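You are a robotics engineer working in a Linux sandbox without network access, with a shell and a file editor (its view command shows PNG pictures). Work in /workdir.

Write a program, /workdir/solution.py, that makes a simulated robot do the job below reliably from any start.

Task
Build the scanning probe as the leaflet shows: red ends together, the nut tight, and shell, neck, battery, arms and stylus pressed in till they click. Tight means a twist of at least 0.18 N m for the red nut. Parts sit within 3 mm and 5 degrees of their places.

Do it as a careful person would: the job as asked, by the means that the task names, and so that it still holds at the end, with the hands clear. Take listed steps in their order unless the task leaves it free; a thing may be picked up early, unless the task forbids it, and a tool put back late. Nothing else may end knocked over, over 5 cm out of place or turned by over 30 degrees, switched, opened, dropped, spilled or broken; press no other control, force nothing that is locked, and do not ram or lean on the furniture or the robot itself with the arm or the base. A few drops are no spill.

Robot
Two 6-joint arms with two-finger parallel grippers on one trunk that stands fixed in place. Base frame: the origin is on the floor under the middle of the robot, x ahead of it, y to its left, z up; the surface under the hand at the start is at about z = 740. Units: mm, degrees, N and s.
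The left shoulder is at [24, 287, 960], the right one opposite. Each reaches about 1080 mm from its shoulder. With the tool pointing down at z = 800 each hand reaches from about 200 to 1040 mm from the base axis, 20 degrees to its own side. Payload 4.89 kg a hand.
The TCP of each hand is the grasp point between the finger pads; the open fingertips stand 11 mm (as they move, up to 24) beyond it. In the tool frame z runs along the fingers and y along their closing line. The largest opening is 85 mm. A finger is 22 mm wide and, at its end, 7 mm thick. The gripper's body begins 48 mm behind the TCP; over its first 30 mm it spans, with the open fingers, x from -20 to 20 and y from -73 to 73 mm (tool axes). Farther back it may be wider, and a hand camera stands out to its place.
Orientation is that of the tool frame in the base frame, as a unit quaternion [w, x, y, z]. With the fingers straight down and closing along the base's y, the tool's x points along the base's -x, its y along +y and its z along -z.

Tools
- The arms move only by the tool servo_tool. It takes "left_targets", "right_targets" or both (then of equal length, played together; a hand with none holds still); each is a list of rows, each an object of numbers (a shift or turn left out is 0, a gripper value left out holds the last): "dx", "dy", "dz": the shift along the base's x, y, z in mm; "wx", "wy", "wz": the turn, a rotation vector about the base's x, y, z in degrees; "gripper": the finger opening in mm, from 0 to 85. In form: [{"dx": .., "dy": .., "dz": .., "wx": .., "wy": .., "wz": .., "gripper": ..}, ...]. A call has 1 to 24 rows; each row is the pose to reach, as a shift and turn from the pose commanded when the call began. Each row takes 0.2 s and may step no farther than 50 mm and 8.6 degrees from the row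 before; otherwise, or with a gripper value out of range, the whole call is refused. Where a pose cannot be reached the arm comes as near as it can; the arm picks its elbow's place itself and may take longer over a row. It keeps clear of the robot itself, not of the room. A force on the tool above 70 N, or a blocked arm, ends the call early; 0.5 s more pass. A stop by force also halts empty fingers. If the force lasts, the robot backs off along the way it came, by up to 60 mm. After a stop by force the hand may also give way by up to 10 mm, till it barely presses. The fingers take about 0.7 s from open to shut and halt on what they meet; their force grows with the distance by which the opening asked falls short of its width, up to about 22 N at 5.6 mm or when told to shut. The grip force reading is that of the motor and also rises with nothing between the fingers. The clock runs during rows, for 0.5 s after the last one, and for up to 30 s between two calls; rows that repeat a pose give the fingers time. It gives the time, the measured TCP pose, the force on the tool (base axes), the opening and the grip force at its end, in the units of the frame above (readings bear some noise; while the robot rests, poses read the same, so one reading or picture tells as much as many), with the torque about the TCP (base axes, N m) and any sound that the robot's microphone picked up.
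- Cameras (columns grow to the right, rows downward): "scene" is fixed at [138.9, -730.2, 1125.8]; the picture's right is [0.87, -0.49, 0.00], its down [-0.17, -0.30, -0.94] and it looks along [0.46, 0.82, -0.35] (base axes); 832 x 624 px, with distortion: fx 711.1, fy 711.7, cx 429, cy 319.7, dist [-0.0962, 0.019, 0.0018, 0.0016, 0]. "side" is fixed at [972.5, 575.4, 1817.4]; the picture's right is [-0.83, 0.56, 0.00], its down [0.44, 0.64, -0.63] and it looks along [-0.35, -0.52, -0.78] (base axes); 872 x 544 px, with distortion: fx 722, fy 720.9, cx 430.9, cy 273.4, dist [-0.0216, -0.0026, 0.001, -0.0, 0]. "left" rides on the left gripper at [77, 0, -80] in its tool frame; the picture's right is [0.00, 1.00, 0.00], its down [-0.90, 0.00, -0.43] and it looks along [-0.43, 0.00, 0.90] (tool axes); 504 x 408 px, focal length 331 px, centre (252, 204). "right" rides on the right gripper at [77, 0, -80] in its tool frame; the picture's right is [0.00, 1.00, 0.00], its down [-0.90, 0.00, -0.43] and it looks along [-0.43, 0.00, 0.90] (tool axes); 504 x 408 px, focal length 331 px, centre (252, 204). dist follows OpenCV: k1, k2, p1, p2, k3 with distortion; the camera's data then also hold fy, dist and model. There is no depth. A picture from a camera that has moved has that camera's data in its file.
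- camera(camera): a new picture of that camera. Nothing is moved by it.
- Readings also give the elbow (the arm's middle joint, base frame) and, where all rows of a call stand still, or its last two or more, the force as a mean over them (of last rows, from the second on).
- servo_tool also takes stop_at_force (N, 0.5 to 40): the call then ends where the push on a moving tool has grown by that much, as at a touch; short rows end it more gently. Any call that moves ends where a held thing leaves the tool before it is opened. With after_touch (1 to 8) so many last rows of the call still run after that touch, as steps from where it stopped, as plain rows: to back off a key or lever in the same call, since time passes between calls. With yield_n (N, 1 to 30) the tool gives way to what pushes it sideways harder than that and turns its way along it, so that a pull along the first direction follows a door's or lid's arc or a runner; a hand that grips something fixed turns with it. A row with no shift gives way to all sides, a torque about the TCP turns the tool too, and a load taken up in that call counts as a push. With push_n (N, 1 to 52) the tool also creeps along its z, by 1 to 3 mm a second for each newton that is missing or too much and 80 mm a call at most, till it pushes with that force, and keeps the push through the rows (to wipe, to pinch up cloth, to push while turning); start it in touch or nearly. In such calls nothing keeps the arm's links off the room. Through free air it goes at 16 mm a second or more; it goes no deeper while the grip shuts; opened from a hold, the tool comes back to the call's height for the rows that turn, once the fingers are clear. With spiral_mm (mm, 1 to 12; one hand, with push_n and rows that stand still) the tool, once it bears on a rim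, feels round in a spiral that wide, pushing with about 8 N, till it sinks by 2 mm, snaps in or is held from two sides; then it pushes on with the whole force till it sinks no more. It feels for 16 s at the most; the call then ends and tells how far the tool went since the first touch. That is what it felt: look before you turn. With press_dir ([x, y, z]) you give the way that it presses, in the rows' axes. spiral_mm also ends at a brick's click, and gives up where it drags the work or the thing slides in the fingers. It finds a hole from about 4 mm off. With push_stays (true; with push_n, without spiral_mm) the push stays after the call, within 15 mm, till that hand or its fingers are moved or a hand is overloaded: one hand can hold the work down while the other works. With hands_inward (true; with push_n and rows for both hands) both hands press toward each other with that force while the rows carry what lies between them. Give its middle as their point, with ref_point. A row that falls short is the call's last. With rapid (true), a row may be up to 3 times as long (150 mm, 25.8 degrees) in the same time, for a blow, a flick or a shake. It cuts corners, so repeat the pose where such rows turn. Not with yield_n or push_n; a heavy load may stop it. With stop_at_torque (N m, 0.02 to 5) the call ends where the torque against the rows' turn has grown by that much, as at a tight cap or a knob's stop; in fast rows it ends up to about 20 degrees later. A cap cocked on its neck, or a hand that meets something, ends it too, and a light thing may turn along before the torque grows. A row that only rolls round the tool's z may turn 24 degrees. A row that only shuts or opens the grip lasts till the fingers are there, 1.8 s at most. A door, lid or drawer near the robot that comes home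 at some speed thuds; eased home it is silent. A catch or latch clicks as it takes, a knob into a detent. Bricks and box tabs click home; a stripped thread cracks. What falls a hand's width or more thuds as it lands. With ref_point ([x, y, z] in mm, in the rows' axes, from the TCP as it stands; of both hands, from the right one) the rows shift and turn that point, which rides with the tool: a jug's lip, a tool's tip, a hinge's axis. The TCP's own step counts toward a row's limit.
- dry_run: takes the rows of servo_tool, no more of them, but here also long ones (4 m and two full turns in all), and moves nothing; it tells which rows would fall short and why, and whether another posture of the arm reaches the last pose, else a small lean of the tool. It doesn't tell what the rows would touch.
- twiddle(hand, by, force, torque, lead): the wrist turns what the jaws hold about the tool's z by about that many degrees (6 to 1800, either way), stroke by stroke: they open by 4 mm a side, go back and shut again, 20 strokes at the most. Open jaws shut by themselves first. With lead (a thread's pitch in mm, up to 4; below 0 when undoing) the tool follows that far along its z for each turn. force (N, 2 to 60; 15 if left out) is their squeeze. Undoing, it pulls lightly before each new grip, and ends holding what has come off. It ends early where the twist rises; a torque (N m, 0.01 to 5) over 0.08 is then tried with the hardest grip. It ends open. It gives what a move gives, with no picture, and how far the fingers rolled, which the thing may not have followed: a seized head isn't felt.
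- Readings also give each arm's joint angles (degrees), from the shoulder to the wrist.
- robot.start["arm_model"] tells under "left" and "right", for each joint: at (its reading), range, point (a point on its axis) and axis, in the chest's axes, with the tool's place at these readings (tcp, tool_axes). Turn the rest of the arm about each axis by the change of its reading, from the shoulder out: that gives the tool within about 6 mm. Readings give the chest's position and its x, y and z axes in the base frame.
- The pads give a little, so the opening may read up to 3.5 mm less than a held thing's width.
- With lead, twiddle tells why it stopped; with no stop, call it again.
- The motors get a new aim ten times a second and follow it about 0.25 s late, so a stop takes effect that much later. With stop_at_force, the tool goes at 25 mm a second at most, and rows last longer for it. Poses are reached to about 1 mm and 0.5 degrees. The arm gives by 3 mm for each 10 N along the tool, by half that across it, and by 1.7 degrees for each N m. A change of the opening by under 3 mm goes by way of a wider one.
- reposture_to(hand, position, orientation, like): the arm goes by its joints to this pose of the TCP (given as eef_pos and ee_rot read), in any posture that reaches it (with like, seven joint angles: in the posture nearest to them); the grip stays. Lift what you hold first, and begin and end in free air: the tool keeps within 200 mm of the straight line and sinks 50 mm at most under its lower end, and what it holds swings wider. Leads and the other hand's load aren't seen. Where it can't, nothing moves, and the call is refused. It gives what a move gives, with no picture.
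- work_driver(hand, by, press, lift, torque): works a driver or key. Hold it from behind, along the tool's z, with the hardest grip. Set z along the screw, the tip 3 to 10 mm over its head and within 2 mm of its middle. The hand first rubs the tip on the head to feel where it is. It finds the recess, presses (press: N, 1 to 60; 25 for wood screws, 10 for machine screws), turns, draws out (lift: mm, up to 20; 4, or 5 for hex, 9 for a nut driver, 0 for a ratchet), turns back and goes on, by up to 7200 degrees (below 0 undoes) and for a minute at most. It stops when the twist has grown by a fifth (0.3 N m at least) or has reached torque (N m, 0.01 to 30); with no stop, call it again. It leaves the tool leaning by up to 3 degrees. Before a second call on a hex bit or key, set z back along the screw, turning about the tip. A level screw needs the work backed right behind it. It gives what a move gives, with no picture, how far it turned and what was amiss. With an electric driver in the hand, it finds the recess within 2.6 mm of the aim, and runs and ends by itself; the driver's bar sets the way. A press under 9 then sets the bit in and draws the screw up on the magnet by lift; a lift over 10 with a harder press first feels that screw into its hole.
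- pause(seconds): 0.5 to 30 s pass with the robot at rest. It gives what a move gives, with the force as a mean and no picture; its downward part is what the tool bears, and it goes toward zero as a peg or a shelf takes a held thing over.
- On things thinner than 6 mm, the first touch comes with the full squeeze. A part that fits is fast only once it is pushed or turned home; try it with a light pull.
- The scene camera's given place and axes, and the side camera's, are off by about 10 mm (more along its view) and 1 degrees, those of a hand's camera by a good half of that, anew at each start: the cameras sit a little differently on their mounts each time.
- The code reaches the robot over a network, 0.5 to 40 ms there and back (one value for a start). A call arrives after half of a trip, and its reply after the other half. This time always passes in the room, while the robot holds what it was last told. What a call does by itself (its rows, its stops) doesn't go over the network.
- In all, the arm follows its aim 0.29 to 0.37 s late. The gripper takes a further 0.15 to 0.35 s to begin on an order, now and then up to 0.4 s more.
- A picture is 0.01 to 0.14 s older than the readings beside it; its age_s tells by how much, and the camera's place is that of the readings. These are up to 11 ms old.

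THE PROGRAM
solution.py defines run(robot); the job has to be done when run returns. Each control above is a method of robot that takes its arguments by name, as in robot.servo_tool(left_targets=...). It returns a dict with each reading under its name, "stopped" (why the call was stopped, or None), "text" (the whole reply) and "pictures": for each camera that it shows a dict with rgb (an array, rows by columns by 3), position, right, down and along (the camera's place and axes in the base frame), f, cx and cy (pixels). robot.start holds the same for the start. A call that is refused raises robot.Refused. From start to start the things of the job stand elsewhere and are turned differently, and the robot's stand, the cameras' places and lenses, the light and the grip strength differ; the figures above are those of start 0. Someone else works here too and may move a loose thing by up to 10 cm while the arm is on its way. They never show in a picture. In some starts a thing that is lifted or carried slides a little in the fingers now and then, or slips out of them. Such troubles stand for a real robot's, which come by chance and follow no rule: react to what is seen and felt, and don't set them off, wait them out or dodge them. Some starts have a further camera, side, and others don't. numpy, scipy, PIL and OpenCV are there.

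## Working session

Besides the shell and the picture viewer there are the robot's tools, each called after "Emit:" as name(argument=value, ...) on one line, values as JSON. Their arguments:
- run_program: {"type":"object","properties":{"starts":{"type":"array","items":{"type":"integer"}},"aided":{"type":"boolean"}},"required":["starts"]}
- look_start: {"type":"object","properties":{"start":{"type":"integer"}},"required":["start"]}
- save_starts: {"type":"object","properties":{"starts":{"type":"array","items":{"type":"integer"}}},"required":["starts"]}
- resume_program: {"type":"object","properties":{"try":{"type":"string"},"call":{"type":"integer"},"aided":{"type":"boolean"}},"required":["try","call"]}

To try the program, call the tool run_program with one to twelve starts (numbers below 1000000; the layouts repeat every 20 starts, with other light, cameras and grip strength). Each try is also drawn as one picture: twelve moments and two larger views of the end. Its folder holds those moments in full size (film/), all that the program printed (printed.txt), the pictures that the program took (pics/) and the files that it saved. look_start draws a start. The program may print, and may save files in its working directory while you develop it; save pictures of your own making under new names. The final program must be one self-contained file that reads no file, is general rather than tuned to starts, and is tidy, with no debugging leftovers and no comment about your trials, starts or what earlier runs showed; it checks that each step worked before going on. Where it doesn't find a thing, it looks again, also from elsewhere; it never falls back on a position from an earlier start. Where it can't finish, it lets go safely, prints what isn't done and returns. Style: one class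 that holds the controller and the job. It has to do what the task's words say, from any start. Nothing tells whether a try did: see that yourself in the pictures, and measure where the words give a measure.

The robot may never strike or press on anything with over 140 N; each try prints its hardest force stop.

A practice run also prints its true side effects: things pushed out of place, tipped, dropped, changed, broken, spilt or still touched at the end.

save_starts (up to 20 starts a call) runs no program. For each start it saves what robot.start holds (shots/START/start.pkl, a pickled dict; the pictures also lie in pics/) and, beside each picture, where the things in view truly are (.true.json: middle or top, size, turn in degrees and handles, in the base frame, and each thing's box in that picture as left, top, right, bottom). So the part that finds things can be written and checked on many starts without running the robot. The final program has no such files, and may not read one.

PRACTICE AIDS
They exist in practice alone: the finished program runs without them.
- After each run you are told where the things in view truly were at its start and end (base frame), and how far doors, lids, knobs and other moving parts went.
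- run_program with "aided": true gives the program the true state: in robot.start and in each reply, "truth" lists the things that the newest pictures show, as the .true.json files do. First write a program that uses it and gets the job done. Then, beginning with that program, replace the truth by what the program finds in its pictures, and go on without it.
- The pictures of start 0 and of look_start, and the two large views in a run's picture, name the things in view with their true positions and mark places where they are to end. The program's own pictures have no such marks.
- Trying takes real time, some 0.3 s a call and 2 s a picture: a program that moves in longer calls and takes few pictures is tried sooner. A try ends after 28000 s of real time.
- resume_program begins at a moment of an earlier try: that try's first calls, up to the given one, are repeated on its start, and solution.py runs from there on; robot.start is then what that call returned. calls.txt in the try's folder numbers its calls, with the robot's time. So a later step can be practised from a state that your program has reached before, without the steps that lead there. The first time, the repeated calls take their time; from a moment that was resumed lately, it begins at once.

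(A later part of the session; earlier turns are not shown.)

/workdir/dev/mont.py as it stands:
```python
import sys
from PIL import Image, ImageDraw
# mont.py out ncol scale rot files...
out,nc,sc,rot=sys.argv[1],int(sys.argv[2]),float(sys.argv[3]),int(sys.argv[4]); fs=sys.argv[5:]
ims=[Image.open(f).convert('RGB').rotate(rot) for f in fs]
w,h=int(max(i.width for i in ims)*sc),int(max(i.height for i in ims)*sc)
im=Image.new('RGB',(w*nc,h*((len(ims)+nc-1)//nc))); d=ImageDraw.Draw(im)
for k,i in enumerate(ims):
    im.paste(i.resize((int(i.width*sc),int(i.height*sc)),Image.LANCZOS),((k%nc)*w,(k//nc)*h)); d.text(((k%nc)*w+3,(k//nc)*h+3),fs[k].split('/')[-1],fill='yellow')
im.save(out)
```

```bash
cd /workdir/runs/009_start0; sed -n 20,43p printed.txt | cut -c1-200; sed -n 64,100p printed.txt | cut -c1-200
```

```text
 push gap -0.1 t 128.6 p [420.6, 14.0, 858.3] w [ -0.    -0.   -90.16] F [-0.1, -0.7, 2.3] [-0.33, 0.11, 2.4] T [0.03, -0.03, 0.03] open 27.8 21.9 
 push gap -0.3 t 129.9 p [420.8, 13.9, 858.1] w [ -0.    -0.   -90.16] F [-0.4, 0.1, 4.0] [-0.5, 0.12, 4.73] T [0.05, 0.06, 0.03] open 27.8 22.0 
   NOTE 131.2 ['heard: snap']
 push gap -0.9 t 131.2 p [420.2, 13.3, 857.5] w [  0.13  -0.13 -90.16] F [-2.4, -0.1, 6.5] [-2.03, 0.05, 5.59] T [0.02, 0.02, -0.05] open 27.8 22.3 
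 push gap -0.9 t 132.4 p [420.2, 13.3, 857.5] w [  0.13  -0.13 -90.16] F [-1.6, 1.4, 10.7] [-1.82, 1.83, 9.85] T [0.05, 0.07, -0.03] open 27.8 21.5 
fit shell [419.15 -19.65 756.03] [ 0. -0. -0.] -90.38
fit neck [419.47  12.49 799.52] [0. 0. 0.] -89.97
neck in shell [-32.14   0.11  43.49]
at t 173.3 p [434.6, -341.9, 766.0] w [ 0.    0.5  81.24] F [-0.1, -0.2, -0.3] None T [0.01, -0.04, 0.01] open 62.6 0.1 
gripped t 176.5 p [434.7, -341.9, 766.2] w [-0.12  0.5  81.24] F [0.3, -0.8, 0.2] [-0.2, -0.12, -0.08] T [0.04, 0.04, 0.02] open 46.3 21.9 
lifted t 178.3 p [434.6, -340.9, 797.1] w [ 0.    0.   80.67] F [0.2, -0.1, -1.6] [-0.4, 0.18, -1.09] T [-0.02, 0.0, -0.03] open 46.3 22.0 
hub in 0 gap -1.0 t 190.6 p [420.4, 12.6, 889.3] w [-0.13 -0.13 89.35] F [0.2, -0.6, 1.4] None T [0.0, 0.02, -0.02] open 46.3 21.6 STOP
 push gap -1.0 t 191.8 p [420.4, 12.6, 889.3] w [-0.13 -0.13 89.35] F [0.0, -0.4, 2.8] [-0.47, -0.55, 2.64] T [-0.02, 0.08, 0.01] open 46.3 22.2 
 push gap -1.0 t 193.1 p [420.4, 12.6, 889.3] w [-0.13 -0.13 89.35] F [-0.8, 0.1, 5.1] [-0.48, -0.35, 4.99] T [-0.06, 0.08, 0.05] open 46.3 21.7 
 push gap -1.0 t 194.4 p [420.4, 12.7, 889.3] w [-0.25 -0.13 89.35] F [-1.2, -0.8, 6.6] [-1.15, -0.77, 7.67] T [-0.07, 0.11, 0.0] open 46.3 22.6 
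 push gap -1.1 t 195.6 p [420.4, 12.8, 889.2] w [-0.13  0.   89.35] F [-2.0, -0.8, 10.4] [-0.96, -1.28, 9.7] T [-0.14, 0.12, 0.0] open 46.3 22.3 
at t 213.5 p [631.8, -67.1, 769.3] w [-0.11 -0.34 -0.23] F [-0.3, 0.1, 0.2] None T [0.0, -0.02, 0.01] open 42.5 0.1 
gripped t 216.4 p [631.8, -67.2, 769.4] w [-0.11 -0.34 -0.23] F [0.2, -0.5, 0.2] [0.14, -0.19, 0.31] T [0.04, -0.04, 0.01] open 26.6 21.8 
lifted t 218.1 p [632.1, -65.5, 798.5] w [0.23 0.11 0.34] F [-0.8, 0.0, 0.5] [-0.31, -0.13, -0.3] T [-0.01, 0.0, 0.04] open 26.6 21.9 
nut down, seat [419.47  12.49 914.96] t 232.2 p [420.3, 12.9, 926.7] w [  -0.33   -0.33 -164.94] F [0.8, 0.7, -0.7] None T [0.01, -0.04, -0.01] open 26.6 21.7 STOP
turn a t 234.7 p [419.3, 13.0, 921.9] w [ 0.    0.   25.07] F [-2.3, -0.2, 4.9] None T [-0.02, 0.05, 0.0] open 26.6 21.8 
turn b t 236.8 p [420.1, 14.2, 921.5] w [   0.4    -0.13 -104.95] F [2.6, 4.9, 4.1] None T [0.12, -0.06, 0.05] open 26.6 21.6 
turn a t 251.1 p [419.7, 13.8, 921.0] w [-0.12 -0.35 25.07] F [1.5, 4.3, 3.0] None T [0.12, -0.04, 0.01] open 27.0 21.5 
turn b t 253.2 p [419.4, 12.2, 920.6] w [   0.13   -0.13 -104.95] F [1.4, -1.3, 2.3] None T [0.02, -0.03, 0.04] open 27.0 21.8 
tighten t 361.9 p [420.1, 13.7, 911.6] w [ 0.12 -0.12 19.58] F [-1.8, -0.3, 15.5] [-1.87, -0.43, 15.06] T [0.02, 0.02, 0.1] open 26.4 21.8 
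tighten t 363.4 p [420.0, 13.8, 911.3] w [ 0.   -0.23 16.68] F [-1.4, -1.2, 13.2] [-1.79, -0.35, 14.33] T [-0.05, 0.09, 0.13] open 26.4 21.2 
tighten t 364.8 p [420.2, 14.0, 909.3] w [ 0.   -0.11 13.44] F [-0.8, 0.5, 12.3] [-1.32, 0.1, 12.65] T [0.01, 0.0, 0.11] open 26.4 21.8 
tighten t 366.3 p [420.3, 13.9, 908.9] w [ 0.   -0.23 10.91] F [-1.8, -0.3, 13.6] [-1.35, 0.33, 14.07] T [-0.12, 0.12, 0.31] open 26.4 21.8 
fit shell [419.43 -20.   756.11] [ 0. -0. -0.] -91.32
fit hub [420.36  12.46 864.22] [-0.  0. -0.] -91.7
fit nut [420.36  11.74 885.81] [-0.  0.  0.] -0.66
holds nut t 388.2 p [420.4, 11.8, 915.5] w [ -0.24  -0.24 -59.9 ] F [1.1, 0.7, 0.5] [0.45, 0.18, 0.15] T [-0.03, -0.01, 0.0] open 26.7 21.7 
gripped t 397.7 p [641.2, -305.8, 777.2] w [  0.12 -30.13   0.12] F [0.3, -0.1, 0.7] [0.07, 0.09, 0.08] T [0.03, 0.0, 0.01] open 14.0 21.7 
   NOTE 412.8 ['heard: snap']
arm0 in 0 gap 0.2 t 412.8 p [418.8, -54.9, 888.3] w [ 23.19 -23.83  86.35] F [-0.8, 1.1, -0.2] None T [-0.06, 0.01, 0.04] open 14.0 21.6 STOP
 push gap 0.2 t 414.1 p [418.7, -54.9, 888.5] w [ 23.18 -23.69  86.45] F [-0.5, 0.3, -2.4] [-0.45, 0.3, -2.79] T [-0.07, 0.04, -0.02] open 14.0 21.5 
 push gap -0.6 t 415.4 p [418.9, -54.1, 888.5] w [ 23.04 -23.68  86.38] F [0.2, -4.0, -3.2] [-0.58, -3.69, -3.67] T [-0.11, -0.01, 0.03] open 14.0 22.4 
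 push gap -0.8 t 416.6 p [419.1, -53.9, 888.5] w [ 23.04 -23.68  86.38] F [-0.9, -7.1, -1.3] [-1.08, -7.65, -0.88] T [-0.11, 0.02, 0.08] open 14.0 21.3 
 push gap -1.1 t 417.9 p [418.9, -53.6, 888.7] w [ 22.91 -23.68  86.39] F [0.1, -9.2, -0.2] [-0.03, -9.27, -0.82] T [-0.17, -0.02, 0.01] open 14.0 21.5 
 push gap -1.9 t 419.1 p [419.0, -52.8, 889.1] w [ 22.79 -23.56  86.42] F [-1.2, -11.2, 0.2] [-0.86, -11.62, -0.63] T [-0.22, 0.01, 0.05] open 14.0 22.0 
left t 419.1 p [421.0, 13.9, 915.5] w [ -0.12   0.   -59.75] F [1.3, 7.0, 0.5] [0.67, 7.01, 1.09] T [0.05, 0.08, 0.04] open 26.7 22.2 
pull depth 13.2 t 420.6 p [419.2, -53.0, 888.9] w [ 22.91 -23.68  86.39] F [-1.3, -9.3, -1.6] [-1.52, -9.25, -1.54] T [-0.19, -0.02, 0.06] open 14.0 21.4 
pull depth 13.0 t 421.9 p [419.1, -53.2, 888.7] w [ 23.04 -23.68  86.38] F [-0.1, -6.0, -2.2] [-0.57, -6.09, -1.2] T [-0.12, -0.02, 0.07] open 14.0 21.6 
pull depth 12.5 t 423.1 p [418.6, -53.7, 888.4] w [ 23.04 -23.94  86.27] F [1.0, -3.2, -2.5] [0.6, -3.65, -2.14] T [-0.08, 0.01, 0.0] open 14.0 21.6 
pull depth 12.1 t 424.4 p [418.6, -54.1, 888.5] w [ 22.91 -23.68  86.39] F [-0.5, -3.3, -4.2] [0.0, -2.52, -3.75] T [-0.15, -0.01, 0.01] open 14.0 21.6 
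pull depth 11.3 t 425.6 p [419.0, -54.9, 888.6] w [ 23.19 -23.83  86.35] F [-2.1, 1.9, -3.4] [-0.87, 1.71, -3.61] T [-0.11, 0.0, 0.03] open 14.0 21.9 
pull depth 10.8 t 426.9 p [418.8, -55.4, 888.3] w [ 23.31 -23.83  86.34] F [0.1, 5.1, -3.5] [-0.3, 5.29, -3.61] T [-0.04, 0.05, 0.0] open 14.0 21.4 
rotate t 445.6 p [419.8, 12.8, 915.1] w [-0.34  0.11  0.46] F [-0.1, 0.4, 0.7] None T [0.03, 0.0, 0.18] open 26.7 22.0 
rotate t 447.2 p [420.6, 12.8, 915.0] w [  0.     0.   -29.43] F [1.9, 3.2, 0.2] None T [0.02, -0.1, 0.21] open 26.1 21.6 
rotate t 448.9 p [420.1, 13.4, 915.8] w [  0.12  -0.12 -59.9 ] F [2.0, 1.9, 1.2] None T [0.1, -0.06, 0.03] open 26.1 21.5 
fit hub [421.52   8.15 864.12] [-0. -0.  0.] -100.31
gripped t 464.9 p [642.1, -255.4, 776.8] w [  0.23 -29.66   0.  ] F [-0.8, 0.1, 0.8] [0.01, 0.06, -0.16] T [-0.02, 0.03, 0.01] open 14.2 21.9 
   NOTE 474.0 ['stopped in row 1 (left hand): the held thing left the tool; the commanded pose is now the measured one']
arm1 in 0 gap -3.9 t 480.0 p [411.2, -53.4, 889.1] w [ 20.86 -24.75  77.9 ] F [-0.5, -2.3, -0.4] None T [-0.06, 0.01, 0.05] open 13.4 22.0 
 push gap -5.1 t 481.3 p [411.6, -52.3, 889.2] w [ 20.72 -24.74  77.75] F [-0.8, -0.1, -0.4] [-0.7, -1.15, -0.46] T [0.0, -0.02, 0.02] open 13.4 21.7 
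 push gap -6.5 t 482.5 p [411.8, -50.9, 889.1] w [ 20.72 -24.74  77.75] F [-0.6, -3.9, -0.7] [-0.37, -3.43, -0.56] T [0.02, 0.02, -0.04] open 13.4 21.6 
 push gap -7.4 t 483.8 p [411.7, -49.9, 889.0] w [ 20.72 -24.74  77.75] F [-0.5, -5.7, -0.1] [-0.43, -5.2, -0.24] T [0.0, -0.01, -0.01] open 13.4 22.2 
 push gap -7.9 t 485.1 p [411.8, -49.4, 889.0] w [ 20.72 -24.74  77.75] F [0.7, -7.1, 0.0] [-0.91, -6.2, -0.22] T [0.02, 0.02, 0.0] open 13.4 21.7 
 push gap -8.4 t 486.3 p [411.9, -49.0, 889.1] w [ 20.73 -24.62  77.76] F [-0.5, -6.8, -1.7] [-0.68, -6.91, -0.3] T [0.03, -0.02, 0.02] open 13.4 20.8 
 push gap -9.2 t 487.6 p [412.6, -48.3, 889.1] w [ 20.73 -24.62  77.76] F [-1.7, -8.9, -1.2] [-1.71, -8.92, -0.67] T [0.01, 0.0, -0.02] open 13.4 21.6 
 push gap -9.7 t 488.9 p [412.9, -47.8, 889.1] w [ 20.73 -24.62  77.76] F [-1.7, -10.2, -0.6] [-2.27, -9.59, -0.75] T [0.02, -0.03, 0.0] open 13.4 21.9 
```

View /workdir/runs/009_start0/film.png

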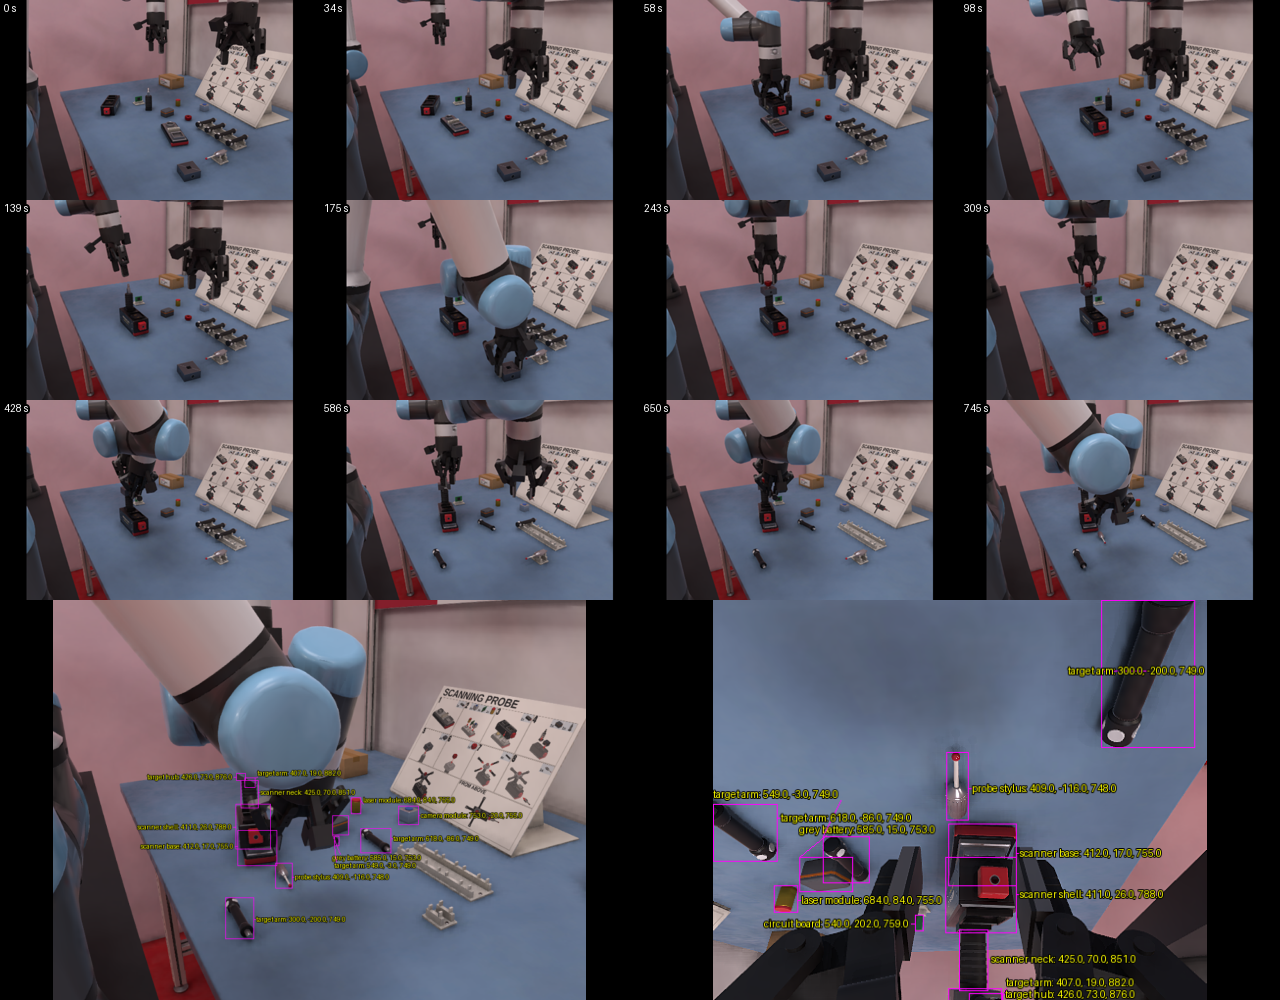

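```bash
cd /workdir/runs/009_start0; grep -n "heard\|left the tool" printed.txt | cut -c1-200; sed -n 1,18p printed.txt | cut -c1-200; ls film; python3 /workdir/dev/mont.py /tmp/m.png 3 0.6 0 film/* 2>&1 | tail -1
```

```text
9:   NOTE 67.5 ['heard: snap']
22:   NOTE 131.2 ['heard: snap']
56:   NOTE 351.6 ['heard: pop']
73:   NOTE 412.8 ['heard: snap']
92:   NOTE 474.0 ['stopped in row 1 (left hand): the held thing left the tool; the commanded pose is now the measured one']
109:   NOTE 500.2 ['heard: thud']
137:   NOTE 579.3 ['heard: thud']
165:   NOTE 657.6 ['heard: thud']
at t 14.8 p [512.2, -147.2, 762.6] w [ 0.    0.12 74.89] F [0.2, 0.6, 0.2] None T [-0.01, 0.01, -0.01] open 71.9 0.0 
gripped t 17.8 p [512.6, -147.4, 762.9] w [-0.12  0.   74.89] F [-0.9, 0.3, -0.1] [-0.74, -0.83, 0.57] T [0.2, -0.12, 0.07] open 56.0 21.6 
lifted t 19.4 p [511.6, -146.4, 791.9] w [-0.37  0.   74.89] F [-0.2, 0.6, -4.1] [-0.35, -0.06, -3.29] T [0.02, -0.01, 0.01] open 56.0 21.9 
set t 24.4 p [420.2, -20.1, 762.6] w [ 0.38  0.   90.16] F [-0.2, -0.2, -3.6] None T [0.02, 0.05, -0.03] open 56.0 21.8 STOP
fit base [419.78 -19.96 739.96] [0. 0. 0.] -89.97
at t 48.7 p [403.1, 195.4, 774.6] w [  -0.      0.14 -120.  ] F [-1.0, 0.3, 0.0] None T [0.0, 0.03, 0.0] open 72.4 0.0 
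gripped t 51.9 p [403.1, 195.5, 774.8] w [   0.14    0.28 -120.  ] F [0.5, -0.2, -0.1] [0.05, 0.06, 0.8] T [0.04, 0.02, 0.02] open 55.9 21.7 
lifted t 53.5 p [403.1, 194.4, 804.6] w [   0.14    0.28 -120.  ] F [0.9, 0.4, -1.0] [-0.26, 0.21, -0.47] T [0.03, -0.01, 0.04] open 55.9 21.7 
   NOTE 67.5 ['heard: snap']
shell in 0 gap 0.3 t 67.5 p [419.9, -19.7, 790.8] w [ -0.    -0.13 -90.32] F [-0.4, -1.3, -2.8] None T [0.14, 0.04, -0.05] open 55.9 22.1 STOP
 push gap 0.2 t 68.8 p [419.9, -19.7, 790.7] w [ -0.     0.13 -90.32] F [0.2, 0.2, -0.4] [0.28, -0.28, -0.47] T [0.05, 0.04, 0.0] open 55.9 21.4 
 push gap 0.2 t 70.0 p [419.9, -19.7, 790.7] w [ -0.     0.13 -90.32] F [-0.5, 0.3, 2.1] [-0.22, 0.39, 2.38] T [0.06, 0.11, -0.01] open 55.9 21.6 
 push gap 0.2 t 71.3 p [419.9, -19.7, 790.7] w [ -0.     0.13 -90.32] F [-1.0, 1.5, 4.7] [-1.04, 1.05, 5.22] T [0.06, 0.1, 0.01] open 55.9 21.7 
 push gap 0.2 t 72.5 p [420.0, -19.7, 790.7] w [ -0.     0.13 -90.32] F [-1.0, 1.8, 10.4] [-1.52, 1.59, 9.91] T [0.08, 0.1, 0.01] open 55.9 20.9 
fit shell [419.07 -19.67 756.14] [ 0. -0. -0.] -90.41
at t 111.9 p [545.9, 108.8, 798.1] w [  0.12  -0.12 -30.02] F [0.5, -0.5, -0.7] None T [0.01, -0.03, 0.01] open 44.2 0.2 
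gripped t 115.1 p [546.1, 108.8, 798.3] w [  0.23   0.23 -29.91] F [-0.6, 0.1, 0.0] [-0.15, 0.07, 0.26] T [0.01, 0.01, 0.02] open 27.8 21.4 
lifted t 117.0 p [546.9, 109.3, 827.9] w [ -0.23   0.35 -30.02] F [0.3, 0.0, -0.4] [-0.62, 0.08, -0.62] T [0.03, 0.01, -0.02] open 27.8 21.6 
00_0s.png
01_34s.png
02_58s.png
03_98s.png
04_139s.png
05_175s.png
06_243s.png
07_309s.png
08_428s.png
09_586s.png
10_650s.png
11_745s.png
```

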